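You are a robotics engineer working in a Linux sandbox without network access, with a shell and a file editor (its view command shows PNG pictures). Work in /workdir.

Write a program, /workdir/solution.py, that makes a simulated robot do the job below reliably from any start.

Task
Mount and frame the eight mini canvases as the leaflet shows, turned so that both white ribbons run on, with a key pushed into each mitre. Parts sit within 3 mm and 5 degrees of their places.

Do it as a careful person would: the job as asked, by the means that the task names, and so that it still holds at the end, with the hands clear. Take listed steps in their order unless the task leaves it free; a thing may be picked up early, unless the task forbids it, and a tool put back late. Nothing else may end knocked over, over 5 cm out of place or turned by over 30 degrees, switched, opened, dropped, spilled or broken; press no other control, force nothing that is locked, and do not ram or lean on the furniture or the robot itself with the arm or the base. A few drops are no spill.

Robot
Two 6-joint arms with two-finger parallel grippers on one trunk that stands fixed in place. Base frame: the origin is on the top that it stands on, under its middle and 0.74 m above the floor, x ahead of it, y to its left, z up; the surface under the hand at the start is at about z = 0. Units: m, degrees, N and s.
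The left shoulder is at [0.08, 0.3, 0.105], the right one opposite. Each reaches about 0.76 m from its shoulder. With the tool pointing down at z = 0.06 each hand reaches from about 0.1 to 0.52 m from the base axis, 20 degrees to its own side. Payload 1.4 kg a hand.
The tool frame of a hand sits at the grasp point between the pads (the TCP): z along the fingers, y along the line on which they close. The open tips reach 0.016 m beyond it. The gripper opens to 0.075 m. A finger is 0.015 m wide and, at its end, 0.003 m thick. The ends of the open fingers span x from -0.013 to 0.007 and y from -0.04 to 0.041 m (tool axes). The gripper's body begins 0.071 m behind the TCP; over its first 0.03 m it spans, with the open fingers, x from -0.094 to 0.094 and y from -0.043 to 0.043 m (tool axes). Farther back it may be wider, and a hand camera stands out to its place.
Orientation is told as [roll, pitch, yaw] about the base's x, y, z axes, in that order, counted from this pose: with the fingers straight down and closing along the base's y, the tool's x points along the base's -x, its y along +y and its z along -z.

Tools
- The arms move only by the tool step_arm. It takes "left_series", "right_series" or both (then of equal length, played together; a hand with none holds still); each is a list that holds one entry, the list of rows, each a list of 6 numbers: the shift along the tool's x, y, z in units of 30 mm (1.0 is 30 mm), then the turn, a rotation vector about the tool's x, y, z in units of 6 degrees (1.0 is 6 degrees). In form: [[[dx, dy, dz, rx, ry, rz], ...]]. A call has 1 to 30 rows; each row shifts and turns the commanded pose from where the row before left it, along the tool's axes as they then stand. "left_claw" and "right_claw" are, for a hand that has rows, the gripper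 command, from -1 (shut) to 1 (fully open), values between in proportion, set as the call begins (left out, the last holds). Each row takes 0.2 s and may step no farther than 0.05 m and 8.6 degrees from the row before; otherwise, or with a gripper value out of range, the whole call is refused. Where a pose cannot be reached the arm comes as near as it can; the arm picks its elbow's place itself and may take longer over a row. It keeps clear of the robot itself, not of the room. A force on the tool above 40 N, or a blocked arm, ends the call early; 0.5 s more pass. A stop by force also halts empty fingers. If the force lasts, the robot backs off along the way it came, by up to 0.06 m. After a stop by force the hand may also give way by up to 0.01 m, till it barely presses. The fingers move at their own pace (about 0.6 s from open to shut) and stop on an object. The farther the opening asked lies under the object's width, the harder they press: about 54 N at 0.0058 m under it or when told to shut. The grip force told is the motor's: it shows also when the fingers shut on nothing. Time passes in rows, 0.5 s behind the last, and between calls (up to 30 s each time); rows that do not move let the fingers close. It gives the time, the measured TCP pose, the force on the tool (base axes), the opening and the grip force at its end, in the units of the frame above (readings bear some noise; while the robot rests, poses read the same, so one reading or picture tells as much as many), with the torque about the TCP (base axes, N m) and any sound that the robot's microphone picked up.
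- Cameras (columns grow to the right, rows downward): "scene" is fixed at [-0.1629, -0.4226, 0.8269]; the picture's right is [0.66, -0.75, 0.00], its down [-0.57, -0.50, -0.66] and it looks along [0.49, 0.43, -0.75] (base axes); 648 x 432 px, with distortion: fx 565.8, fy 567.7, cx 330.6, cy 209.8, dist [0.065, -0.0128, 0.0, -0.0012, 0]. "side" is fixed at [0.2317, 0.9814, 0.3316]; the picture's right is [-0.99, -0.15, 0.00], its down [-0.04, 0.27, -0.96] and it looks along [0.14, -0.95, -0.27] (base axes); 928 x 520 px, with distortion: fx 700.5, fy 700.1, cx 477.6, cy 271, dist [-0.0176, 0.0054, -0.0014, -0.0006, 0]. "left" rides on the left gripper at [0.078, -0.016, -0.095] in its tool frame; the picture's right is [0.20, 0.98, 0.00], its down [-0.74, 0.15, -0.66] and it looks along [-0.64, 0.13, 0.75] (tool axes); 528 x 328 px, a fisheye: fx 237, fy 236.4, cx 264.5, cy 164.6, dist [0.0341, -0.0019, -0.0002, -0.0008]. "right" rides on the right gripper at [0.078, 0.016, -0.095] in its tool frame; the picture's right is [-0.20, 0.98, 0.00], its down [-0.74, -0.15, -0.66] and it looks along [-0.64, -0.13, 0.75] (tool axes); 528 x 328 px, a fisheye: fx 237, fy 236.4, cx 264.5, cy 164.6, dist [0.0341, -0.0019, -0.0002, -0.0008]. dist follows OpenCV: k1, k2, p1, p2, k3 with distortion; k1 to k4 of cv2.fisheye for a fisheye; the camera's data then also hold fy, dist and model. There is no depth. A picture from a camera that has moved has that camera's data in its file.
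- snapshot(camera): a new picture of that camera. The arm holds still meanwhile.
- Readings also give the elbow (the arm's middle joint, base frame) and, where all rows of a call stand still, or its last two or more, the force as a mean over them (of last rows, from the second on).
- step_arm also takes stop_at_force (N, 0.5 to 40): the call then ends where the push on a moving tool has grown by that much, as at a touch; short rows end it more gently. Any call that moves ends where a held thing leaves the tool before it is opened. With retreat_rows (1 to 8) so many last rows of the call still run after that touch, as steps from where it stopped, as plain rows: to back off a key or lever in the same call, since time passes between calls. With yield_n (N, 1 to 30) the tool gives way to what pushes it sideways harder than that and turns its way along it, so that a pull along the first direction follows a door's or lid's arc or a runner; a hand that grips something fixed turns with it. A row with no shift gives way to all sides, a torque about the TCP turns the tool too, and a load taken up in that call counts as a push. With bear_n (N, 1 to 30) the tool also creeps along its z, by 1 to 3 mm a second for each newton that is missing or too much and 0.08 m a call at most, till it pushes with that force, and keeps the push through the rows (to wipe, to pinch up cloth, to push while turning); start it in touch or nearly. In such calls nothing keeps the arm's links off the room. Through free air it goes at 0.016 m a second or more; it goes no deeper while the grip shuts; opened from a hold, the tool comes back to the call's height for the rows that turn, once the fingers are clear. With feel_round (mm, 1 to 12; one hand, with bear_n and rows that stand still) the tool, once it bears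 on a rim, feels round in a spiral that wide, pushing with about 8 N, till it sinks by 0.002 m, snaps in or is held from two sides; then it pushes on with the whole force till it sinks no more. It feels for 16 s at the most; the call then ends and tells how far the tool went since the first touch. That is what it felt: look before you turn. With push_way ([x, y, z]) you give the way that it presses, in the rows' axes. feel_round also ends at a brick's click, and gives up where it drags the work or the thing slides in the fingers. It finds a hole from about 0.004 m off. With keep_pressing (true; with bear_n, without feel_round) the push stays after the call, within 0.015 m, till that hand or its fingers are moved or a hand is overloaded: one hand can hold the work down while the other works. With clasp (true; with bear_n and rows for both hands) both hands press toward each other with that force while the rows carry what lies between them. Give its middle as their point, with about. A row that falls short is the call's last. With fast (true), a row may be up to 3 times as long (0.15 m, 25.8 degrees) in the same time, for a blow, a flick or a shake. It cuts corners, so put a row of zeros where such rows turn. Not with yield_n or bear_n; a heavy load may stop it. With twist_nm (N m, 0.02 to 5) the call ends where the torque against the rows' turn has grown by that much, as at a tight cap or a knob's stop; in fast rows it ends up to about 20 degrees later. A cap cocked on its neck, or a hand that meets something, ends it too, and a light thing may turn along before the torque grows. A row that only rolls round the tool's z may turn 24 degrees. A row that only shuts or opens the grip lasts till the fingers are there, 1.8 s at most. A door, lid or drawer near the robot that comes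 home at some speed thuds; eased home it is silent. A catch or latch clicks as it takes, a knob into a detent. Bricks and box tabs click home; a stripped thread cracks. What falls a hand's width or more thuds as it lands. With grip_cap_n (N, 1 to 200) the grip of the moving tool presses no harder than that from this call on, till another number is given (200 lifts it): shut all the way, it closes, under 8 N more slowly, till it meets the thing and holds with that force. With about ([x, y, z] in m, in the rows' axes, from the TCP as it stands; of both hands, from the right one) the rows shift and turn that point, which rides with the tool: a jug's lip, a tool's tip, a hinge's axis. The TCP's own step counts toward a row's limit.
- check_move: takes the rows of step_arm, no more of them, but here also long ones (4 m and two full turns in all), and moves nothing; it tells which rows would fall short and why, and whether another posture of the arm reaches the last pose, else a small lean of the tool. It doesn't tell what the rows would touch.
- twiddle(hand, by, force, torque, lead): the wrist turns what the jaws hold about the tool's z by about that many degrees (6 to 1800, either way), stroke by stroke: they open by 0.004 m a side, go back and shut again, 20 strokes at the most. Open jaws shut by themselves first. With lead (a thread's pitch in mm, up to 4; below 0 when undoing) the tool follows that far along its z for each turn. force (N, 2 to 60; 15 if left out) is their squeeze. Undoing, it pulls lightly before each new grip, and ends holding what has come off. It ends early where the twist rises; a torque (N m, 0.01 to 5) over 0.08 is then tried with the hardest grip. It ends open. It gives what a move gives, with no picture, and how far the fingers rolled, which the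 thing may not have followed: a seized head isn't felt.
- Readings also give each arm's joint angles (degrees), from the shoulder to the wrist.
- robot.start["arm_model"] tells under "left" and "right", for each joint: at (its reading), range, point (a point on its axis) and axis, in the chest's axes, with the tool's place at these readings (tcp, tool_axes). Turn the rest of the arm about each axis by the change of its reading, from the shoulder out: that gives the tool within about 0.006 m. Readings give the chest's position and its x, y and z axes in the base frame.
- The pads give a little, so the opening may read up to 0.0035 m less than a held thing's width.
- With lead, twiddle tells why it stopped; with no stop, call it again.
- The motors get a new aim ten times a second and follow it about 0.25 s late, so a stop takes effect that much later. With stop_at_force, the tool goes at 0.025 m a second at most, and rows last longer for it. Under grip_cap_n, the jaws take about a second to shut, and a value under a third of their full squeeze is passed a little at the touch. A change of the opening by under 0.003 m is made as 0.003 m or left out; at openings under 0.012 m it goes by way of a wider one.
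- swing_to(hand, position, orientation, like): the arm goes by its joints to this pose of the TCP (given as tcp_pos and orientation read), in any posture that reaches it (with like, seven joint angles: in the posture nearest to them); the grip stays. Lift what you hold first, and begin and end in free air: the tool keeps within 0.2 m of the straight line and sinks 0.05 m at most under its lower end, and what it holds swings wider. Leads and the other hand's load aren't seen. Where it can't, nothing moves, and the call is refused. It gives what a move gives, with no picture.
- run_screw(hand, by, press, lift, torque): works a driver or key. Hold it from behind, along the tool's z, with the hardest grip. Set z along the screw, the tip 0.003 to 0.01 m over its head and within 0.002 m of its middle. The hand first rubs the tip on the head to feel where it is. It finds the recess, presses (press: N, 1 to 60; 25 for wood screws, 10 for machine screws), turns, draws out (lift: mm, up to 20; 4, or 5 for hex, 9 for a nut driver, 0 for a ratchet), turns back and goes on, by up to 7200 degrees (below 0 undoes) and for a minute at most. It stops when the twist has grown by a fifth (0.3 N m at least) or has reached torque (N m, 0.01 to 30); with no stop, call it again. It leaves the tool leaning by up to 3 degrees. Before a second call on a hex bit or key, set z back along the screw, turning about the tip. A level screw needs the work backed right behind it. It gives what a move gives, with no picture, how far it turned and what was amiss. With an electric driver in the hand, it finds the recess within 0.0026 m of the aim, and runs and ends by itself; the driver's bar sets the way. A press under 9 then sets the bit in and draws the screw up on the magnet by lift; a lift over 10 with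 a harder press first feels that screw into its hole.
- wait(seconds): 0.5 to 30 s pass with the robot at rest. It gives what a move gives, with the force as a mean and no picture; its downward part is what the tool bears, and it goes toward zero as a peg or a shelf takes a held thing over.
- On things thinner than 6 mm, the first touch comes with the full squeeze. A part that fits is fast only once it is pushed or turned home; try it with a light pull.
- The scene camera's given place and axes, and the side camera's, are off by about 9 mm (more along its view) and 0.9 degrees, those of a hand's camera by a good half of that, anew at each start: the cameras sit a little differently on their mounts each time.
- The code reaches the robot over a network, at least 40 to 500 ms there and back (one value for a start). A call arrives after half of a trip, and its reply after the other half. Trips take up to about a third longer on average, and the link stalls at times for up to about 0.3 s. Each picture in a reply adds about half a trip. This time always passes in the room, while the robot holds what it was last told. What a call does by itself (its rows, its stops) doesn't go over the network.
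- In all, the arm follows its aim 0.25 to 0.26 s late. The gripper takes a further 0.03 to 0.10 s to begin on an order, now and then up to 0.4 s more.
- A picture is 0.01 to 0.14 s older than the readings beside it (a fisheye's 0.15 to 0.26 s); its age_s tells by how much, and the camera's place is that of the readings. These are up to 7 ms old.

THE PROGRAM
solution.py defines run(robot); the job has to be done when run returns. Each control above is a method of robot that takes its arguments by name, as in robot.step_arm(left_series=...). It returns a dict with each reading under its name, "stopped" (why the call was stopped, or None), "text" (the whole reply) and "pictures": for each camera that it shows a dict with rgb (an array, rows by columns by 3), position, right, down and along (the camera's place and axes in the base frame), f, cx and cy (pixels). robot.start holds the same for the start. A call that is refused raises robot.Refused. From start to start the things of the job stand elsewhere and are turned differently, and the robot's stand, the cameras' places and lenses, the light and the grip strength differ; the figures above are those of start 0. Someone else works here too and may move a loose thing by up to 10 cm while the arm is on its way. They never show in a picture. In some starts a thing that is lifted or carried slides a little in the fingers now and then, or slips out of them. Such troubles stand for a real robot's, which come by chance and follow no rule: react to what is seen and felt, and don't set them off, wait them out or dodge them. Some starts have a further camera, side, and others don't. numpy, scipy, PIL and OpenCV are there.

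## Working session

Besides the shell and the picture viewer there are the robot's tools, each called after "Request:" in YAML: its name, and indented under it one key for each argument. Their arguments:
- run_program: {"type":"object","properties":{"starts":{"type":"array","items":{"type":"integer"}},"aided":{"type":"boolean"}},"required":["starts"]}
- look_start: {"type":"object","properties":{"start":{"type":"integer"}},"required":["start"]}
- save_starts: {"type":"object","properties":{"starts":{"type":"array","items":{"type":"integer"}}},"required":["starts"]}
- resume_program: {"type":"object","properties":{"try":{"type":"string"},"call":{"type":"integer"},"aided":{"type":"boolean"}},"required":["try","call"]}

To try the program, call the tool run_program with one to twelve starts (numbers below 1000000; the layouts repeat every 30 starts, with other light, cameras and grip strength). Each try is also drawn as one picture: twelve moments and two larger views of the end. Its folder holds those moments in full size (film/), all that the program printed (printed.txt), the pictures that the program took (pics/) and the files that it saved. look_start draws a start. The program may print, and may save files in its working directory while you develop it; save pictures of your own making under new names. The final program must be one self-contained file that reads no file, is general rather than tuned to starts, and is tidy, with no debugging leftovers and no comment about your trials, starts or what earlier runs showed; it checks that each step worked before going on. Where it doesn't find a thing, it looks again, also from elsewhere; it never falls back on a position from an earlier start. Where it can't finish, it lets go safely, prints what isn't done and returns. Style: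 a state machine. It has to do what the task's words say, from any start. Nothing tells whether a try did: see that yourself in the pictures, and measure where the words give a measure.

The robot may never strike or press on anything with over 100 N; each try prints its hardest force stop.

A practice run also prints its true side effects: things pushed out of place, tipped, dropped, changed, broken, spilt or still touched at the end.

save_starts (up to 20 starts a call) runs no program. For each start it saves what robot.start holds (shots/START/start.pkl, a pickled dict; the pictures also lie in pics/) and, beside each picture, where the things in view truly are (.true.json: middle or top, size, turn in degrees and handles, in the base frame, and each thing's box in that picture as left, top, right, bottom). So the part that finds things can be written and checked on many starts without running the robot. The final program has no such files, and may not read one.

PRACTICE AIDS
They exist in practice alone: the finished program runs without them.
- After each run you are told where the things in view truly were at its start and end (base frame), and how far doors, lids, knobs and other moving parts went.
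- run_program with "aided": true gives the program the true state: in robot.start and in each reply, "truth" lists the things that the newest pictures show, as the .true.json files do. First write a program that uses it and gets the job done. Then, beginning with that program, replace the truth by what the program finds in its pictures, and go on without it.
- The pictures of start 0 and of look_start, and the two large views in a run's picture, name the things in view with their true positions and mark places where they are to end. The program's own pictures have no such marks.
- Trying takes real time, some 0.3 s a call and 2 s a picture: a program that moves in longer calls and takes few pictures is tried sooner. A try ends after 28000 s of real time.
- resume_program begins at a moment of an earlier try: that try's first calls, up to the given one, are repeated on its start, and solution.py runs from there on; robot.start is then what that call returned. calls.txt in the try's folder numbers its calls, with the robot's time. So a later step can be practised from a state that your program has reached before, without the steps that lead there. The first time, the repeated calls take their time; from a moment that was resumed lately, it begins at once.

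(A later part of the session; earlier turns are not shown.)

```bash
cd /workdir && cat src/l_job.py
```

```text
# --------------------------------------------------------------------------------------
# The job, as a state machine: each state is a method that returns the next one
# --------------------------------------------------------------------------------------

# The height over its seat at which a part may first touch, how closely it is aimed,
# and how far the shoulder then dips it.
ENTRY = {"canvas": (0.0083, 0.0006, 0.0045), "short bar": (0.017, 0.0005, 0.0045),
         "long bar": (0.020, 0.0005, 0.008), "key": (0.010, 0.0003, 0.0045)}
AIM_OFFSETS = np.array([(0, 0), (0, 0), (0, 0.7), (0, -0.7), (0.6, 0), (-0.6, 0)]) * MM
AIM_HEIGHT = 0.0045
SEAT_PLAY = spread((0.25, 0.25, 0.05), (0.02, 0.02, 0.08))  # how far a push may shift the board and what is on it
EASY = 1.5  # the cost of a carry beyond which a detour is weighed
HARD = 3.0  # the cost of a grip beyond which the part is rather dragged
MOST_SETBACKS, MOST_STATES = 10, 2000


class Job:
    """`part` is the part being dealt with, `carry` the plan for it and `stage` the kind of part whose turn it is."""

    def __init__(self, robot):
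        self.scene = Scene(robot)
        self.survey = self.part = self.carry = None
        self.stage, self.looks_left, self.misses = "canvas", 14, 0
        self.dropped = set()

    def run(self):
        state = self.wake
        for _ in range(MOST_STATES):
            try:
                state = state()
            except Interrupted:
                state = self.recover
            if state is None:
                break
        self.finish()

    @property
    def arm(self):
        return self.carry.arm

    # Getting to know the room

    def wake(self):
        scene = self.scene
        for arm in scene.arms:
            mounted = scene.find_mount(arm, Picture(scene.robot.start["pictures"][arm.name]))
            arm.resume()
            park(scene, arm)
            if not mounted:
                arm.set_fingers(FULL_OPENING)
                scene.find_mount(arm, scene.snapshot(arm))
        self.survey = Survey(scene)
        return self.find_board

    def find_board(self):
        scene, survey = self.scene, self.survey
        for looks in range(24):
            if looks % 8 == 0:
                survey.want(np.array([0.33, 0]), 0.25)
            arm = survey.move_on(scene.arms)
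            view = View(scene, arm, scene.snapshot(arm))
            T, score = view.guess_board()
            if score > 0.55:
                scene.board.assume(T, lying(15, 4))
                if scene.observe(arm, view.picture, [scene.board], least=0.55):
                    return self.calibrate
                scene.board.pose = None
            survey.note(view)
            if score > 0.45:
                survey.want(T[:3, 3], 0.1)
        return None

    def calibrate(self):
        """Each hand looks at the board, which ties the arms' true poses to it."""
        for arm in sorted(self.scene.arms, key=lambda arm: -abs(arm.q - PARKED).max()):
            self.survey.wanted[:] = 0
            self.survey.want(self.scene.board.pose[:3, 3], 0.1)
            self.take_in(self.survey.move_on([arm]))
        self.survey.want(self.scene.board.pose[:3, 3], 0.35)
        return self.search

    def search(self):
        if not self.looks_left or all(part.pose is not None for part in self.scene.parts):
            return self.choose
        self.looks_left -= 1
        self.take_in(self.survey.move_on(self.scene.arms))
        return self.search

    def take_in(self, arm, doubted=()):
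        """Takes a picture, forgets the parts that are not where they were, and finds unknown ones.

        Gives the parts that the picture confirms. Those that are `doubted` are checked more closely.
        """
        scene, picture = self.scene, self.scene.snapshot(arm)
        for part, leeway in doubted:
            scene.recheck(arm, picture, part, leeway)
        seen = set(scene.observe(arm, picture, scene.nearby(arm, 0.3)))
        view = View(scene, arm, picture)
        for part, _ in doubted:
            if part.seat is None and not Finder(view, part).agrees():
                seen.discard(part)
            elif part not in seen:
                seen.update(scene.observe(arm, picture, [part], least=0.25))
        for part in scene.nearby(arm, 0.3)[1:]:
            part.absences = 0 if part in seen else part.absences + Finder(view, part).is_gone()
            if part.absences > (0 if part.seat is None else 2):
                self.lose(part)
        for part in reversed(scene.parts):
            if part.pose is None and any(Finder(view, part).find(fallen) for fallen in {False, part in self.dropped}):
                seen.add(part)
        self.survey.note(view)
        self.survey.note_leaflet(view)
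        return seen

    def lose(self, part, fallen=False):
        """Forgets where a part is, and calls for a search round its last place."""
        self.survey.want(self.scene.board.pose[:3, 3], 0.35, 0.02)
        self.survey.want(part.place()[:3, 3], 0.08)
        if fallen or part.seat is not None:
            self.dropped.add(part)
        if part.holder:
            part.holder.load = None
        part.pose = part.holder = part.seat = None
        part.absences = 0
        self.looks_left = 8

    # Deciding what to do next

    def free_seats(self, part):
        taken = [other.seat[:3, 3] for other in self.scene.parts if other.seat is not None]
        return [seat for seat in seats(part.kind, part.colour) if not any(np.allclose(seat[:3, 3], p) for p in taken)]

    def plan(self, part, detour=False):
        """The easiest carry for a part: to a seat or, where that is hard or a detour is asked for, to a free spot.

        A part that is hard to take where it lies is dragged off first.
        """
        planner = Planner(self.scene, part, self.free_seats(part))
        direct = planner.direct()
        if direct.cost < EASY + part.detours and not detour:
            return direct
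        if not part.holder and lies_flat(part.pose) and planner.hardship(part.pose[None]) * (2 + part.setbacks) > 2 * HARD:
            drag = planner.drag(*self.survey.spots_beside(part))
            if drag:
                return drag
        staged = planner.by_way_of(*self.survey.free_spots(part))
        return staged if detour or staged.cost + part.detours < direct.cost else direct

    def choose(self):
        """Canvases, then bars, then keys; within a stage, the part that is easiest to bring."""
        todo = [part for part in self.scene.parts if part.seat is None]
        if not todo or todo[0].kind != self.stage:
            return self.inspect
        todo = [part for part in todo if part.kind == self.stage and part.setbacks < MOST_SETBACKS]
        if not todo:
            return None
        known = [part for part in todo if part.pose is not None]
        known.sort(key=lambda part: Planner(self.scene, part, self.free_seats(part)).direct().cost + part.setbacks)
        for self.part in known:
            self.carry = self.plan(self.part)
            if np.isfinite(self.carry.cost):
                return self.approach
        for part in todo:
            part.setbacks += 3
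            if part.pose is None and part.setbacks > 3:
                self.dropped.add(part)
            elif part.pose is not None:
                self.lose(part, fallen=part.pose[2, 3] > 0.002)
        self.survey.want(self.scene.board.pose[:3, 3], 0.45, 0.3)
        self.looks_left = 12
        return self.search

    # Taking a part

    def grip_pose(self):
        return self.part.pose @ self.carry.grip

    def clearance(self, opening):
        """How much room the hand has on its way down to the part."""
        q = self.arm.joints(pick_poses(self.grip_pose()))
        return -1 if np.isnan(q).any() else Room(self.scene, self.arm, [self.part]).gaps(q, opening).min()

    def approach(self):
        """Goes over the part and makes sure that it is still there."""
        scene, arm, part, planned = self.scene, self.arm, self.part, self.part.pose
        park(scene, scene.other(arm))
        opening = grip_width(part, self.carry.grip) + PICK_GAP
        if self.clearance(opening) < 0.004:
            opening += NARROW_GAP - PICK_GAP
        if self.carry.dragged:
            opening = 0
        travel(scene, arm, arm.joints(pick_poses(self.grip_pose())[0]), opening)
        scene.belief.loosen(part, FALLEN / 9 if planned[2, 3] > 0.002 else lying(1, 1))
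        if part not in self.take_in(arm, [(part, lying(6, 0.8 / part.size[0] ** 0.7))]):
            part.setbacks += 1
            if part.pose is not None:
                self.lose(part)
            return self.search
        change = to_vector(inv(planned) @ part.pose)
        if max(np.linalg.norm(change[:3]) / 0.012, np.linalg.norm(change[3:]) / (8 * DEG)) > 1 \
                or self.clearance(opening) < TIGHT_GAP / 2:
            part.setbacks += 1
            return self.choose
        return self.drag if self.carry.dragged else self.descend

    def drag(self):
        """Draws the part along the table with the shut fingertips on its top; then it has to be found again."""
        arm, part, carry = self.arm, self.part, self.carry
        arm.glide(shift(z=0.008) @ self.grip_pose(), 0.4)
        look(self.scene, arm)
        for T in (part.pose, carry.goal):
            arm.glide(shift(z=-0.003 - 0.5 * MM * part.setbacks) @ T @ carry.grip, 0.2, free=False)
        self.rise(arm, PLACE_HOVER)
        part.pose = carry.goal
        part.setbacks += 1
        self.lose(part)
        self.take_in(arm)
        return self.search

    def descend(self):
        """Brings the open fingers round the part, in two steps where there is little room."""
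        scene, arm, part = self.scene, self.arm, self.part
        if self.clearance(grip_width(part, self.carry.grip) + PICK_GAP) < 0.006:
            arm.glide(self.grip_pose() @ shift(z=-0.02), 0.4)
            look(scene, arm)
        _, near, there = pick_poses(self.grip_pose())
        arm.follow(np.vstack([arm.line(near), arm.line(there, near)]), 0.4)
        for _ in range(3):
            scene.belief.loosen(part, lying(0.5, 0.5))
            if part not in self.take_in(arm, [(part, lying(3, 0.4 / part.size[0] ** 0.7))]):
                break
            error = to_vector(inv(self.grip_pose()) @ arm.tool())
            if (abs(error[:3]) < (0.002 if part.kind == "key" else 0.003, 0.003, 0.0015)).all():
                return self.grip
            arm.glide(self.grip_pose() @ shift(*-0.3 * error[:3]), 0.25, free=False)
        part.setbacks += 1
        self.rise(arm)
        return self.search

    def grip(self):
        arm, part = self.arm, self.part
        opening = arm.opening
        most = grip_width(part, self.carry.grip)
        least = most if is_square(part, self.carry.grip) else 0.55 * min(most, 2 * part.size[1])
        arm.set_fingers(0)
        if not least - 0.0025 < arm.opening + PAD_GIVE < most + 0.0025:
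            arm.set_fingers(opening)
            self.rise(arm)
            self.scene.belief.loosen(part, lying(4, 4))
            part.setbacks += 1
            return self.choose
        attach(arm, part)
        self.misses = 0
        return self.lift

    def rise(self, arm, height=0.05):
        """Goes straight up or, where the arm is too short for that, back along the fingers."""
        try:
            arm.glide(shift(z=height) @ arm.tool(), 0.4, free=False)
        except NoWay:
            arm.glide(arm.tool() @ shift(z=-height), 0.4, free=False)

    def lift(self):
        if self.carry.seat is not None and miss(self.part, self.seat_error()) < 0.002:
            return self.press
        self.rise(self.arm)
        look(self.scene, self.arm)
        return self.bring

    # Bringing it to its place

    def bring(self):
        """Carries the part over its goal, planned anew for the way it sits in the fingers."""
        scene, part = self.scene, self.part
        arm, carry = part.holder, self.plan(part, detour=self.misses >= len(AIM_OFFSETS))
        if not np.isfinite(carry.cost):
            part.setbacks += 1
            self.put_down(arm)
            return self.search
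        self.carry, held = carry, part.pose
        travel(scene, arm, arm.joints(place_poses(carry.goal @ inv(held))[0]))
        look(scene, arm)
        if np.linalg.norm(to_vector(inv(held) @ part.pose) / np.repeat((0.003, 4 * DEG), 3)) > 1:
            return self.bring
        return self.set_down if carry.seat is None else self.aim

    def set_down(self):
        """Leaves the part on a free spot, to be taken again with a better grip or by the other hand."""
        arm, part, goal = self.arm, self.part, self.carry.goal
        near, there = (shift(z=z) @ goal @ inv(part.pose) for z in (0.012, -0.0015))
        arm.follow(np.vstack([arm.line(near), arm.line(there, near)]), 0.3, free=False)
        T = part.place()
        self.let_go(arm)
        part.assume(flat(*T[:2, 3], np.arctan2(T[1, 0], T[0, 0])), lying(4, 2))
        part.detours += 1
        part.setbacks += part.detours > 2
        self.rise(arm)
        self.take_in(arm)
        return self.choose

    def let_go(self, arm):
        part, opening = arm.load, arm.load_width + RELEASE_GAP
        detach(arm, spread(0.5, 0.5))
        arm.set_fingers(opening)
        return part

    def put_down(self, arm):
        """Lowers a part that can go nowhere till it rests on what is under it."""
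        part = arm.load
        points = np.vstack(skin(part.shape, 150)[:2])
        T = resting(part.place()[None].copy(), points, Room(self.scene, arm).low)[0]
        with contextlib.suppress(Interrupted):
            arm.glide(T @ inv(part.pose), 0.3, free=False)
        if arm.load:
            self.let_go(arm)
            self.lose(part, fallen=True)
        self.rise(arm)

    # Putting it on

    def seat_pose(self, part, seat):
        """Where a seat is. A key's goes with the two bars that form its slot."""
        T = self.scene.board.pose @ seat
        bars = [bar for bar in self.scene.parts if part.kind == "key" and bar.material == "bar"
                and bar.seat is not None and box_distance(T[None, :3, 3], [bar.box()])[0] < 0.01]
        shifts = [to_vector(inv(T) @ bar.pose @ inv(bar.seat) @ seat) for bar in bars]
        return T @ from_vector(np.mean(shifts, 0)) if bars else T

    def seat_error(self):
        return to_vector(inv(self.seat_pose(self.part, self.carry.seat)) @ self.part.place())

    def aim(self):
        """Holds the part just over its seat, corrects by sight till it would land right, and dips it."""
        arm, part = self.arm, self.part
        touch, tolerance, depth = ENTRY[part.kind]

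        def target():
            return self.seat_pose(part, self.carry.seat) @ shift(*AIM_OFFSETS[self.misses], touch)

        arm.follow(np.vstack([arm.line(target() @ shift(z=0.016) @ inv(part.pose)), above(arm, target(), AIM_HEIGHT)]), 0.25)
        arm.resume()
        for nudges in range(10):
            look(self.scene, arm)
            error, rates, angle = landing(arm, target())
            height = (inv(target()) @ part.place())[2, 3]
            if miss(part, error) < tolerance * (1 + nudges / 10) or nudges == 9:
                break
            change = best_nudge(part, error, rates)
            change[1] = -0.3 * DEG * (height < 0.002)
            arm.nudge(change)
        dip(arm, angle * (height + depth) / height if height > 0.001 else DEG)
        look(self.scene, arm, YIELD)
        return self.press

    def press(self):
        """Pushes the part home, gently till it has entered. One that does not give is lifted and aimed anew."""
        scene, arm, part = self.scene, self.arm, self.part
        touch, _, depth = ENTRY[part.kind]
        entered = touch - depth + 0.0027
        for pushes in range(4):
            height = self.seat_error()[2]
            if height > entered and pushes:
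                break
            goal = height - 0.009 if height > entered else -0.003 * (pushes + 1)
            arm.glide(self.seat_pose(part, self.carry.seat) @ shift(z=goal) @ inv(part.pose), 0.15, free=False)
            for body in scene.known():
                if body is scene.board or body.seat is not None:
                    scene.belief.loosen(body, SEAT_PLAY / 4)
            look(scene, arm, YIELD)
            if goal < 0 and self.seat_error()[2] < 0.0012 + 0.0004 * pushes:
                return self.release
        if part.kind == "key" and not self.misses and self.seat_error()[2] > entered:
            correct_distance(arm, touch - 0.6 * MM - self.seat_error()[2])
        self.misses += 1
        self.rise(arm, touch + 0.008 - self.seat_error()[2])
        if self.misses % 3:
            return self.aim
        part.setbacks += 1
        self.rise(arm, 0.025)
        return self.bring

    def release(self):
        arm, part = self.arm, self.part
        self.let_go(arm)
        part.seat = self.carry.seat
        self.dropped.discard(part)
        self.rise(arm, PLACE_HOVER)
        self.check_seats(arm, [part])
        return self.search if part.pose is None else self.choose

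    # Checking

    def check_seats(self, arm, parts):
        """Looks at parts that have been put on; those that are off their seats have to be done again."""
        seen = self.take_in(arm, [(part, spread(2, 0.25 / part.size[0] ** 0.7)) for part in parts])
        for part in seen.intersection(parts):
            if part.seat is not None:
                error = to_vector(inv(self.seat_pose(part, part.seat)) @ part.pose)
                if np.linalg.norm(error[:3]) > 0.0025 or np.linalg.norm(error[3:]) > 4 * DEG:
                    part.seat = None
                    part.setbacks += 2
        return seen

    def inspect(self):
        """After each stage, all that has been put on is looked over."""
        scene = self.scene
        unseen = {part for part in scene.parts if part.seat is not None}
        for _ in range(4):
            if unseen:
                self.survey.wanted[:] = 0
                for part in unseen:
                    self.survey.want(part.pose[:3, 3], 0.03)
                unseen -= self.check_seats(self.survey.move_on(scene.arms), unseen)
                unseen = {part for part in unseen if part.seat is not None}
        todo = [part for part in scene.parts if part.seat is None]
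        if not todo:
            return None
        self.stage = todo[0].kind
        return self.choose

    # When a move has been cut short

    def recover(self):
        """Finds out whether the part is still held, gets the hand clear, and goes on from there."""
        scene = self.scene
        if self.survey is None or scene.board.pose is None:
            self.looks_left -= 1
            return None if self.looks_left < 0 else self.find_board if self.survey else self.wake
        if self.part:
            self.part.setbacks += 1
        for arm in scene.arms:
            if arm.has_dropped():
                self.lose(arm.load, fallen=True)
            if arm.tool()[2, 3] < 0.07:
                with contextlib.suppress(Interrupted):
                    self.rise(arm, 0.04)
            if arm.load and arm.load.setbacks < MOST_SETBACKS:
                return self.bring
            if arm.load:
                self.put_down(arm)
        return self.search

    def finish(self):
        for arm in self.scene.arms:
            with contextlib.suppress(Interrupted):
                if arm.load:
                    self.put_down(arm)
                park(self.scene, arm)
        left = [part.name for part in self.scene.parts if part.seat is None]
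        print("Not done: " + ", ".join(left) if left else "All canvases, bars and keys are in place.")


def run(robot):
    Job(robot).run()
```

```bash
cd /workdir && cat src/h_planner.py src/i_hands.py
```

```text
# --------------------------------------------------------------------------------------
# Planning: clearances, ways through the air, grips
# --------------------------------------------------------------------------------------

PARKED = np.array([0, -30, 100, 70, 90, 0]) * DEG
PINCH = np.array([-0.001, 0, 0.011])  # the middle of the pads' ends, in the tool's axes
TIP_HEIGHT = {"canvas": 0.005, "long bar": 0.007, "short bar": 0.007, "key": 0.0105}
PICK_GAP, NARROW_GAP, RELEASE_GAP = 0.016, 0.008, 0.006  # how much wider than the part the fingers stand
PICK_HOVER, PLACE_HOVER = 0.05, 0.04
AIR_GAP, TIGHT_GAP = 0.012, 0.0012

ARM_BALLS = {  # link: balls (x, y, z, radius) with some room to spare
    1: np.array([(0, 0, z, 0.05) for z in (0.06, 0.12, 0.18, 0.264)]),
    2: np.array([(-0.06, 0, z, 0.045) for z in (0.04, 0.11, 0.18, 0.245)]),
    3: np.array([(0, 0, 0.04, 0.045), (-0.05, 0, 0.074, 0.042), (-0.09, 0, 0.074, 0.042)]),
}
UPPER_ARM_GIRTH = (0, 0.066, 0.17), (0.037, 0.025, 0.025)  # its radius along its length, toward the hand


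@functools.cache
def hand_balls(opening, side):
    balls = [(x, y, -0.085, 0.032) for x in (-0.066, -0.043, -0.02) for y in (-0.035, 0.035)]
    balls += [(-0.044, 0, -0.13, 0.042), (-0.044, 0, -0.166, 0.042),
              (0.083, -0.017 * side, -0.101, 0.022), (0.035, -0.01 * side, -0.118, 0.018)]
    for z in (0.0148, 0.011, 0.006, -0.002, -0.011, -0.025, -0.043, -0.064):
        front, back, inner, outer = (np.interp(-z, -FINGER[:, 0], FINGER[:, i]) for i in range(1, 5))
        radius = (outer - inner) / 2
        balls += [(x, sign * (opening / 2 + inner + radius), z, radius)
                  for x in np.linspace(front - radius, (back if z > -0.06 else -0.094) + radius, 3) for sign in (1, -1)]
    return np.array(balls)


def load_balls(part, in_hand):
    """Points round a part that is held at this pose in the tool's axes."""
    x, y, height = part.size
    points = list(itertools.product(np.linspace(-x, x, 2 + int(x / 0.012)), (-y, y), (0, height)))
    return np.c_[apply(in_hand, points), np.zeros(len(points))]


def placed_balls(frames, hand):
    """The balls (postures, n, 4) of an arm whose hand is covered by the balls `hand`; these come last."""
    placed = []
    for link, balls in [*ARM_BALLS.items(), (6, hand)]:
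        centres = apply(frames[link], balls[:, :3])
        placed.append(np.concatenate([centres, np.broadcast_to(balls[:, 3:], (len(centres), len(balls), 1))], -1))
    return np.concatenate(placed, 1)


def arm_balls(arm, q, hand):
    return placed_balls([arm.foot() @ T for T in links(q + arm.bend(q), arm.side)[:6]] + [arm.tool(q)], hand)


def ball_gaps(a, b):
    return (np.linalg.norm(a[:, :, None, :3] - b[:, None, :, :3], axis=-1) - a[:, :, None, 3] - b[:, None, :, 3]
            ).min((1, 2))


def standing(x, y, half_x, half_y, height):
    return shift(x, y, height / 2), (half_x, half_y, height / 2)


def bench_boxes(scene):
    """What stands round the board: the walls, the leaflet and the neighbouring kit's leaflet.

    While the board's place is unknown, all beyond the space between the arms counts as taken.
    """
    if scene.board.pose is None:
        return [standing(0.99, 0, 0.5, 2, 0.12), standing(1.05, 0, 0.5, 2, 2),
                standing(0, -0.91, 2, 0.5, 2), standing(0, 0.91, 2, 0.5, 2)]
    boxes = [standing(0.925, 0, 0.5, 2, 2), standing(0, -1.11, 2, 0.5, 2)]
    for low, high in (scene.leaflet_places[[0, -1]] + (-LEAFLET_HALF, LEAFLET_HALF), (0.41, 1.0)):
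        y, half = (low + high) / 2, (high - low) / 2 + 0.003
        boxes += [(LEAFLET_PLANE @ shift(0.018, y, LEAFLET_LENGTH / 2), (0.02, half, LEAFLET_LENGTH / 2)),
                  standing(0.37, y, 0.06, half, 0.12), standing(0.33, y, 0.1, half, 0.005)]
    return [(scene.board.pose @ T, half) for T, half in boxes]


def board_boxes(board):
    boxes = [standing(0, 0, *JIG_HALF, BOARD_TOP)]
    boxes += [standing(x, y, 0.017, 0.017, BLOCK_TOP) for x, y in BLOCKS]
    boxes += [standing(x, y, 0.004, 0.004, DOWEL_TOP) for x, y in DOWELS]
    return [(board @ T, half) for T, half in boxes]


def robot_boxes():
    """The leaning mast with its foot, and the arms' feet. The controller takes their plates for taller than they are."""
    boxes = [(shift(0.028) @ turn(1, -21 * DEG), (0.018, 0.016, 1)), standing(0, 0, 0.043, 0.043, 0.05)]
    return boxes + [standing(*shoulder(side)[:2], *size) for side in (1, -1)
                    for size in ((0.033, 0.033, 0.13), (0.024, 0.095, 0.049))]


class Room:
    """What an arm has to keep clear of. With `parked`, the other arm is taken to be out of the way."""

    def __init__(self, scene, arm, without=(), parked=False):
        self.arm, other = arm, scene.other(arm)
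        self.table = 0.0 if arm.load else 0.002  # a part may sit deeper in the fingers than was meant
        self.robot, self.tall = robot_boxes(), bench_boxes(scene)
        self.low = [standing(*shoulder(side)[:2], 0.038, 0.1, 0.004) for side in (1, -1)]
        self.low += [part.box() for part in scene.parts if part.pose is not None and not part.holder
                     and part not in without]
        if scene.board.pose is not None:
            self.low += board_boxes(scene.board.pose)
        body = hand_balls(FULL_OPENING, other.side)
        self.other = arm_balls(other, (PARKED if parked else other.q)[None], np.vstack([body[:10], body[10::7]]))

    def gaps(self, q, opening, load=None):
        """The least clearance at each of the postures q.

        The table, whose height is sure, may come nearer than other things; the robot itself has to stay farther off.
        """
        hand = hand_balls(round(opening, 3), self.arm.side)
        hand = hand if load is None else np.vstack([hand, load])
        balls = arm_balls(self.arm, q, hand)
        centres, radii = balls[..., :3].reshape(-1, 3), balls[..., 3].ravel()
        gaps = np.minimum(box_distance(centres, self.tall) - radii, 6 * (centres[:, 2] - radii - self.table))
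        low = centres[:, 2] - radii < 0.08
        if low.any():
            gaps[low] = np.minimum(gaps[low], box_distance(centres[low], self.low) - radii[low])
        return np.minimum.reduce([gaps.reshape(len(q), -1).min(1), ball_gaps(balls, self.other) - 0.01,
                                  self.own_gaps(q, hand) / 3])

    def own_gaps(self, q, hand):
        """How far the forearm and the hand are from where the controller, going by its readings, would stop them."""
        frames = links(q, self.arm.side)
        balls = placed_balls(frames, hand)[:, 4:]
        local = (balls[..., :3] - frames[1][:, None, :3, 3]) @ frames[1][:, :3, :3]
        along = np.clip(local[..., 2], 0, 0.17)
        upper_arm = np.linalg.norm(local - along[..., None] * (0, 0, 1), axis=-1) - np.interp(along, *UPPER_ARM_GIRTH)
        body = box_distance(balls[..., :3].reshape(-1, 3), self.robot).reshape(len(q), -1)
        return (np.minimum(upper_arm - 0.009, body - 0.016) - balls[..., 3]).min(1)

    def is_free(self, path, opening, load):
        """Whether a way through joint waypoints is clear and keeps above the things on the table."""
        steps = [np.linspace(a, b, int(abs((b - a) * (1, 1, 1, 0.6, 0.5, 0.4)).max() / (2.5 * DEG)) + 2)
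                 for a, b in itertools.pairwise(path)]
        q = np.vstack(steps)
        hand = hand_balls(round(opening, 3), self.arm.side)
        balls = arm_balls(self.arm, q, hand if load is None else np.vstack([hand, load]))
        heights = (balls[..., 2] - balls[..., 3]).min(1)
        if heights.min() < min(0.045, heights[0], heights[-1]) - 0.002:
            return False
        least = min(AIR_GAP, self.gaps(q[[0, -1]], opening, load).min() - 0.001)
        return all(self.gaps(q[first::3], opening, load).min() >= least for first in range(min(3, len(q))))

    def way(self, start, goal, opening, load=None):
        """Joint waypoints from start to goal, or None."""
        def raised(q, angle):
            return q - np.array([0, 1, 0, -0.6, 0, 0]) * angle * DEG

        def length(path):
            return np.linalg.norm(np.diff(path, axis=0) * (1, 1, 0.8, 0.5, 0.5, 0.4), axis=1).sum()

        chance, middle = np.random.default_rng(0), (start + goal) / 2
        paths = [[], *([raised(middle, a)] for a in (5, 12)), *([raised(start, a), raised(goal, a)] for a in (6, 14))]
        for _ in range(150):
            ends = [q + chance.random() * (PARKED - q) * (0, 1, 1, 1, 1, 0) for q in (start, goal)]
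            ends = np.array(ends) + chance.normal(size=(2, 6)) * np.array([12, 6, 8, 8, 5, 20]) * DEG
            paths.append(list(ends) if chance.random() < 0.6 else [ends.mean(0)])
        paths = [np.array([start, *np.clip(np.reshape(vias, (-1, 6)), JOINT_LOW + 3 * DEG, JOINT_HIGH - 3 * DEG), goal])
                 for vias in paths]
        return next((path[1:] for path in sorted(paths, key=length) if self.is_free(path, opening, load)), None)


def strain(q):
    """How awkward postures are: infinite beyond the arm's limits, small in the middle of them."""
    margin = np.minimum(q - JOINT_LOW, JOINT_HIGH - q).min(-1)
    bend = q[..., 2] - np.arctan2(FOREARM_DROP, FOREARM)
    cost = (np.maximum(0, 1 - margin / (12 * DEG)) ** 2 + 3 * np.maximum(0, 1 - bend / (55 * DEG)) ** 2
            + 0.5 * ((q[..., 4] - np.pi / 2) / (45 * DEG)) ** 2 + 0.1 * (q[..., 1] / (60 * DEG)) ** 2)
    return np.where((margin > 2.5 * DEG) & (bend > 10 * DEG), cost, np.inf)


@functools.cache
def grips(kind, tip_height):
    """Tool poses in a part's axes, and what speaks against each. Skew ones only serve to fetch a part."""
    yaws = {"canvas": [a + b for a in (0, 90, 180, 270) for b in (0, -12, 12, -24, 24)],
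            "key": range(0, 360, 15)}.get(kind, (0, 180))
    offsets = {"canvas": {0: 0, 0.016: 1.0}, "key": {0: 0},
               "long bar": {0.025: 0, 0.045: 0.3, 0: 0.5, 0.065: 0.8, -0.025: 1.0, -0.05: 1.5, 0.105: 4, -0.09: 4},
               "short bar": {0: 0, 0.02: 0.3, -0.02: 0.2, 0.045: 2}}[kind]
    tips = np.array([(FINGER[0, i], 0, FINGER_TIP) for i in (1, 2)])
    poses, costs = [], []
    for yaw, pitch, offset in itertools.product(yaws, (0, -10, -20, -32, -42, 10, 20, 28, 36, 43, 48), offsets):
        tilted = DOWN @ turn(1, -pitch * DEG)
        x, z = apply(tilted, PINCH)[0], apply(tilted, tips)[:, 2].min()
        skew = abs(wrap(yaw, 90))
        if skew < 15 or not offset:
            poses.append(turn(2, yaw * DEG) @ shift(-x - offset, 0, tip_height - z) @ tilted)
            costs.append(offsets[offset] + (pitch / 30) ** 2 + (skew > 0) * (0.6 + 0.02 * min(skew, 24)))
    return np.array(poses), np.array(costs)


@functools.cache
def touches(size):
    """Poses of a shut hand whose fingertips bear on a part's top (part's axes), and what speaks against each."""
    tips = np.array([(FINGER[0, i], sign * FINGER[0, 4], FINGER_TIP) for i in (1, 2) for sign in (1, -1)])
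    spots = np.unique(np.array([(0, 0), (1, 0), (-1, 0), (0, 1), (0, -1)]) * np.clip(np.array(size[:2]) - 0.012, 0, 0.03), axis=0)
    poses, costs = [], []
    for yaw, pitch, lean in itertools.product(range(0, 360, 15), range(-45, 46, 15), range(-52, 53, 13)):
        T = turn(2, yaw * DEG) @ DOWN @ turn(1, pitch * DEG) @ turn(0, lean * DEG)
        corners = apply(T, tips)
        lowest = corners[corners[:, 2] < corners[:, 2].min() + MM].mean(0)
        poses += [pose((*spot, size[2]) - lowest) @ T for spot in spots]
        costs += [(pitch ** 2 + lean ** 2) / 40 ** 2 + 0.5 * spot.any() for spot in spots]
    return np.array(poses), np.array(costs)


def grip_width(part, grip):
    return abs(grip[..., :3, 1]) @ (np.array(part.size) * (2, 2, 1))


def is_square(part, grip):
    """Whether the pads lie on the faces by which the part is put on."""
    faces = {"canvas": [0, 1], "key": [0]}.get(part.kind, [1])
    return abs(grip[..., faces, 1]).max(-1) > np.cos(5 * DEG)


def pick_poses(tool):
    """From the hover down to the grip, along the fingers."""
    return tool[..., None, :, :] @ np.array([shift(z=-PICK_HOVER * share) for share in (1, 0.3, 0)])


def place_poses(tool):
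    """From the hover straight down to the place."""
    return np.array([shift(z=PLACE_HOVER * share) for share in (1, 0.3, 0)]) @ tool[..., None, :, :]


def lies_flat(T):
    """Whether a part at this pose lies on the table itself."""
    return tilt_of(T) < 8 * DEG and T[2, 3] < 0.004


def is_toppled(T):
    return tilt_of(T) > 50 * DEG


# An arm takes a part with a grip (a tool pose in the part's axes) and puts it at a goal. That is
# one of the part's seats or, with `seat` None, a free spot on the table, to which it may also be dragged.
Carry = collections.namedtuple("Carry", "cost arm grip goal seat dragged", defaults=(None, False))


class Planner:
    """Finds the easiest way to bring a part to one of the seats."""

    def __init__(self, scene, part, seats):
        self.part, self.seats = part, seats
        self.rooms = {arm: Room(scene, arm, [part], parked=True) for arm in scene.arms}
        self.goals = np.array([scene.board.pose @ seat @ shift(z=0.004 * (part.kind == "key")) for seat in seats])
        self.grips, costs = grips(part.kind, TIP_HEIGHT[part.kind])
        self.grip_costs = costs + 0.3 * part.setbacks * np.random.default_rng(part.setbacks).random(len(costs))

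    def costs(self, arm, poses, grips, taking, thorough=True):
        """How hard it is to take or put the part at each pose with each grip; `thorough` minds what is in the way."""
        q = arm.joints((pick_poses if taking else place_poses)(poses[:, None] @ grips))
        costs = strain(q).max(-1) * (0.5 if taking else 1)
        openings = grip_width(self.part, grips).round(3) + (NARROW_GAP if taking else RELEASE_GAP)
        for opening in np.unique(openings) if thorough else ():
            able = np.isfinite(costs) & (openings == opening)
            if able.any():
                gaps = self.rooms[arm].gaps(q[able].reshape(-1, 6), opening).reshape(able.sum(), -1).min(1)
                costs[able] += np.where(gaps > TIGHT_GAP, taking * np.maximum(0, 1 - gaps / 0.007), np.inf)
        return costs

    def holds(self):
        """The ways to have the part in a hand: an arm, its grips, and their costs."""
        part, poses, costs = self.part, self.grips, self.grip_costs
        if part.holder:
            return [(part.holder, inv(part.pose)[None], np.zeros(1))]
        if is_toppled(part.pose):
            middle = apply(part.pose, (0, 0, part.size[2] / 2))
            poses, costs = grips(part.kind, 0.004)
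            poses = inv(part.pose) @ flat(*middle[:2], np.arctan2(*part.pose[1::-1, 0]), middle[2] - part.size[1]) @ poses
        return [(arm, poses, costs + self.costs(arm, part.pose[None], poses, True)[0]) for arm in self.rooms]

    def best(self, holds, goals):
        """The easiest carry to one of the goals, with that goal's index in place of a seat."""
        carries = [Carry(np.inf, None, None, None, 0)]
        for arm, poses, costs in holds:
            able = np.isfinite(costs)
            if able.any():
                totals = costs[able] + self.costs(arm, goals, poses[able], False)
                goal, grip = np.unravel_index(totals.argmin(), totals.shape)
                carries.append(Carry(totals[goal, grip], arm, poses[able][grip], goals[goal], goal))
        return min(carries, key=lambda carry: carry.cost)

    def direct(self):
        holds = [(arm, poses, np.where(is_square(self.part, poses), costs, np.inf)) for arm, poses, costs in self.holds()]
        carry = self.best(holds, self.goals)
        return carry._replace(seat=self.seats[carry.seat])

    def hardship(self, poses):
        """How hard the part would be to take at each of the poses."""
        return np.min([(self.grip_costs + self.costs(arm, poses, self.grips, True)).min(1) for arm in self.rooms], 0)

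    def drag(self, spots, clutter):
        """The easiest way to drag the part to one of the spots where it is easier to take; None if there is none."""
        start, (poses, costs) = self.part.pose, touches(self.part.size)
        hardships = self.hardship(np.array([start, *spots]))
        totals = np.minimum(hardships[1:], 6 + 10 * np.linalg.norm(spots[:, :2, 3] - (0.3, 0), axis=1)) + clutter
        for goal in spots[np.argsort(totals)[:min(4, (totals < hardships[0] - 0.3).sum())]]:
            tools = np.concatenate([pick_poses(start @ poses), place_poses(goal @ poses)], 1)
            q = np.array([arm.joints(tools) for arm in self.rooms])
            efforts = costs + strain(q).max(-1)
            for index in np.argsort(efforts, axis=None)[:min(400, np.isfinite(efforts).sum())]:
                side, i = np.unravel_index(index, efforts.shape)
                arm = list(self.rooms)[side]
                if self.rooms[arm].gaps(q[side, i], 0).min() > 2 * TIGHT_GAP:
                    return Carry(efforts[side, i], arm, poses[i], goal, dragged=True)
        return None

    def by_way_of(self, spots, clutter):
        """The easiest carry to one of the spots, counting what it takes to go on from there."""
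        holds = [(arm, poses[np.isfinite(costs)], costs[np.isfinite(costs)]) for arm, poses, costs in self.holds()]
        square = is_square(self.part, self.grips)
        seating = {arm: self.grip_costs[square] + self.costs(arm, self.goals, self.grips[square], False).min(0)
                   for arm in self.rooms}

        def total(index, thorough):
            there = np.min([(costs + self.costs(arm, spots[index], poses, False, thorough)).min(1, initial=np.inf)
                            for arm, poses, costs in holds], 0)
            level = np.array([flat(*T[:2, 3], np.arctan2(*T[1::-1, 0])) for T in spots[index]])
            onward = np.min([(seating[arm] + self.costs(arm, level, self.grips[square], True, thorough)).min(1)
                             for arm in self.rooms], 0)
            unfinished = 8 + 10 * np.linalg.norm(level[:, :2, 3] - (0.25, 0), axis=1)
            return 0.8 + 0.4 * there + np.minimum(onward, unfinished) + clutter[index]

        bounds, cost, best = total(slice(None), False), np.inf, 0
        for i in np.argsort(bounds)[:30]:
            if bounds[i] < cost:
                cost, best = min((cost, best), (total([i], True)[0], i))
        return self.best(holds, spots[[best]])._replace(cost=cost, seat=None)
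# --------------------------------------------------------------------------------------
# Taking, carrying and letting go
# --------------------------------------------------------------------------------------

PAD_GIVE = 0.0006  # by how much the opening reads under the width of what is held
# How a part may sit, slide, yield to a push and creep between the pads (tool axes).
FRESH_GRIP = spread((0.7, 0.3, 0.5), (0.5, 0.8, 0.4))
SLIDE = spread((3, 0.1, 3), (0.3, 6, 0.3))
YIELD = spread((0.3, 0.1, 0.3), (0.2, 0.5, 0.2))
CREEP = spread(0.05, 0.05)


def travel(scene, arm, goal, opening=None):
    """Takes the arm through the air to the joint angles `goal`."""
    load = load_balls(arm.load, arm.load.pose) if arm.load else None
    path = None if np.isnan(goal).any() else Room(scene, arm).way(
        arm.q, goal, max(arm.finger_gap(), opening or 0), load)
    if path is None:
        raise NoWay
    arm.follow(path, 1.0, opening)


def park(scene, arm):
    if abs(arm.q - PARKED).max() > 8 * DEG:
        travel(scene, arm, PARKED)


def look(scene, arm, play=CREEP):
    """Takes a picture, corrects the belief with the things that it shows, and returns them."""
    picture = scene.snapshot(arm)
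    if arm.load:
        scene.belief.loosen(arm.load, in_hand(arm.load.pose, play))
    if arm.load and not scene.shaded_slots(arm):  # a slot's rim is easily taken for the key's edge
        scene.recheck(arm, picture, arm.load, in_hand(arm.load.pose, SLIDE))
    return scene.observe(arm, picture, scene.nearby(arm))


def attach(arm, part):
    """The pads centre the part and, unless the grip is skew, lay its faces against theirs."""
    held = inv(arm.tool()) @ part.place()
    square = is_square(part, inv(held))
    if square:
        axis, pinch = held[:3, abs(held[1, :3]).argmax()], apply(inv(held), PINCH)
        held[:3, :3] = Rotation.from_rotvec(np.cross(axis, (0, np.sign(axis[1]), 0))).as_matrix() @ held[:3, :3]
        held[:3, 3] = PINCH - held[:3, :3] @ pinch
    held[1, 3] -= apply(held, (0, 0, part.size[2] / 2))[1]
    part.assume(held, in_hand(held, FRESH_GRIP) + (0 if square else lying(1.5, 10)))
    part.holder, arm.load, arm.load_width = arm, part, arm.opening + PAD_GIVE


def in_hand(held, covariance):
    """A covariance, told about the pads in the tool's axes, in the axes of the held part."""
    lever = carry_over(inv(held) @ pose(PINCH))
    return lever @ covariance @ lever.T


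def correct_distance(arm, higher):
    """A touch has shown the held part to be higher than believed. Pictures leave only its distance that unsure."""
    sight = unit(apply(inv(arm.load.pose), arm.mount[:3, 3]))
    rate = arm.load.place()[2, :3] @ sight
    arm.load.correct(np.r_[sight * np.clip(higher, -0.002, 0.002) * rate / (rate ** 2 + 0.25), 0, 0, 0])


def detach(arm, covariance):
    part, arm.load = arm.load, None
    part.assume(part.place(), covariance, arm)


# --------------------------------------------------------------------------------------
# Aiming. The last millimetres are gone by the shoulder alone, while friction locks the
# other joints, so where the part will land is known before it touches
# --------------------------------------------------------------------------------------

LEVER = {"canvas": 0.025, "long bar": 0.09, "short bar": 0.035, "key": 0.012}  # of what has to fit
SMALLEST_NUDGE = np.array([0.10, np.inf, 0.3, 0.09, 0.04, 0.04]) * DEG


def landing(arm, target):
    """Where the held part comes down if only the shoulder moves.

    Gives its error in the axes of `target`, how each joint changes that, and the shoulder's turn.
    """
    T = arm.load.place()
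    rates = block_diag(target[:3, :3].T, target[:3, :3].T) @ jacobian(arm.q + arm.state[:6], arm.side, T[:3, 3])
    error, arc = to_vector(inv(target) @ T), rates[:, 1] / rates[2, 1]
    return error - arc * error[2], rates - np.outer(arc, rates[2]), -error[2] / rates[2, 1]


def miss(part, error):
    return np.linalg.norm(error[:2]) + 0.7 * LEVER[part.kind] * abs(error[5])


def best_nudge(part, error, rates):
    """The change of the joints that best takes an error away, without steps too small to be made."""
    weights = np.array([1, 1, 0, 0.012, 0.012, LEVER[part.kind]])
    A, b, options = rates * weights[:, None], -error * weights, []
    for used in itertools.product((False, True), (False,), *[(False, True)] * 4):
        used, change = np.array(used), np.zeros(6)
        if used.any():
            change[used] = np.linalg.solve(A[:, used].T @ A[:, used] + 1e-5 * np.eye(used.sum()), A[:, used].T @ b)
            scatter = ((SMALLEST_NUDGE[used] + 0.2 * abs(change[used])) * np.linalg.norm(A[:, used], axis=0)) ** 2
            options.append((((A @ change - b) ** 2).sum() + 0.5 * scatter.sum(), change))
    return min(options, key=lambda option: option[0])[1]


def above(arm, target, height):
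    """The joints from which the shoulder alone brings the held part down by `height` to the target."""
    q = arm.joints(target @ inv(arm.load.pose))
    return q - np.eye(6)[1] * height / -jacobian(q, arm.side, target[:3, 3])[2, 1]


def dip(arm, turn_by):
    """Lowers the tool with the shoulder alone."""
    q, band = arm.q, arm.friction(arm.q)[1] * arm.trailing[0, 1]
    arm.send([q + np.eye(6)[1] * angle for angle in (0, band, band + turn_by / 2, band + turn_by, band + turn_by)])
```

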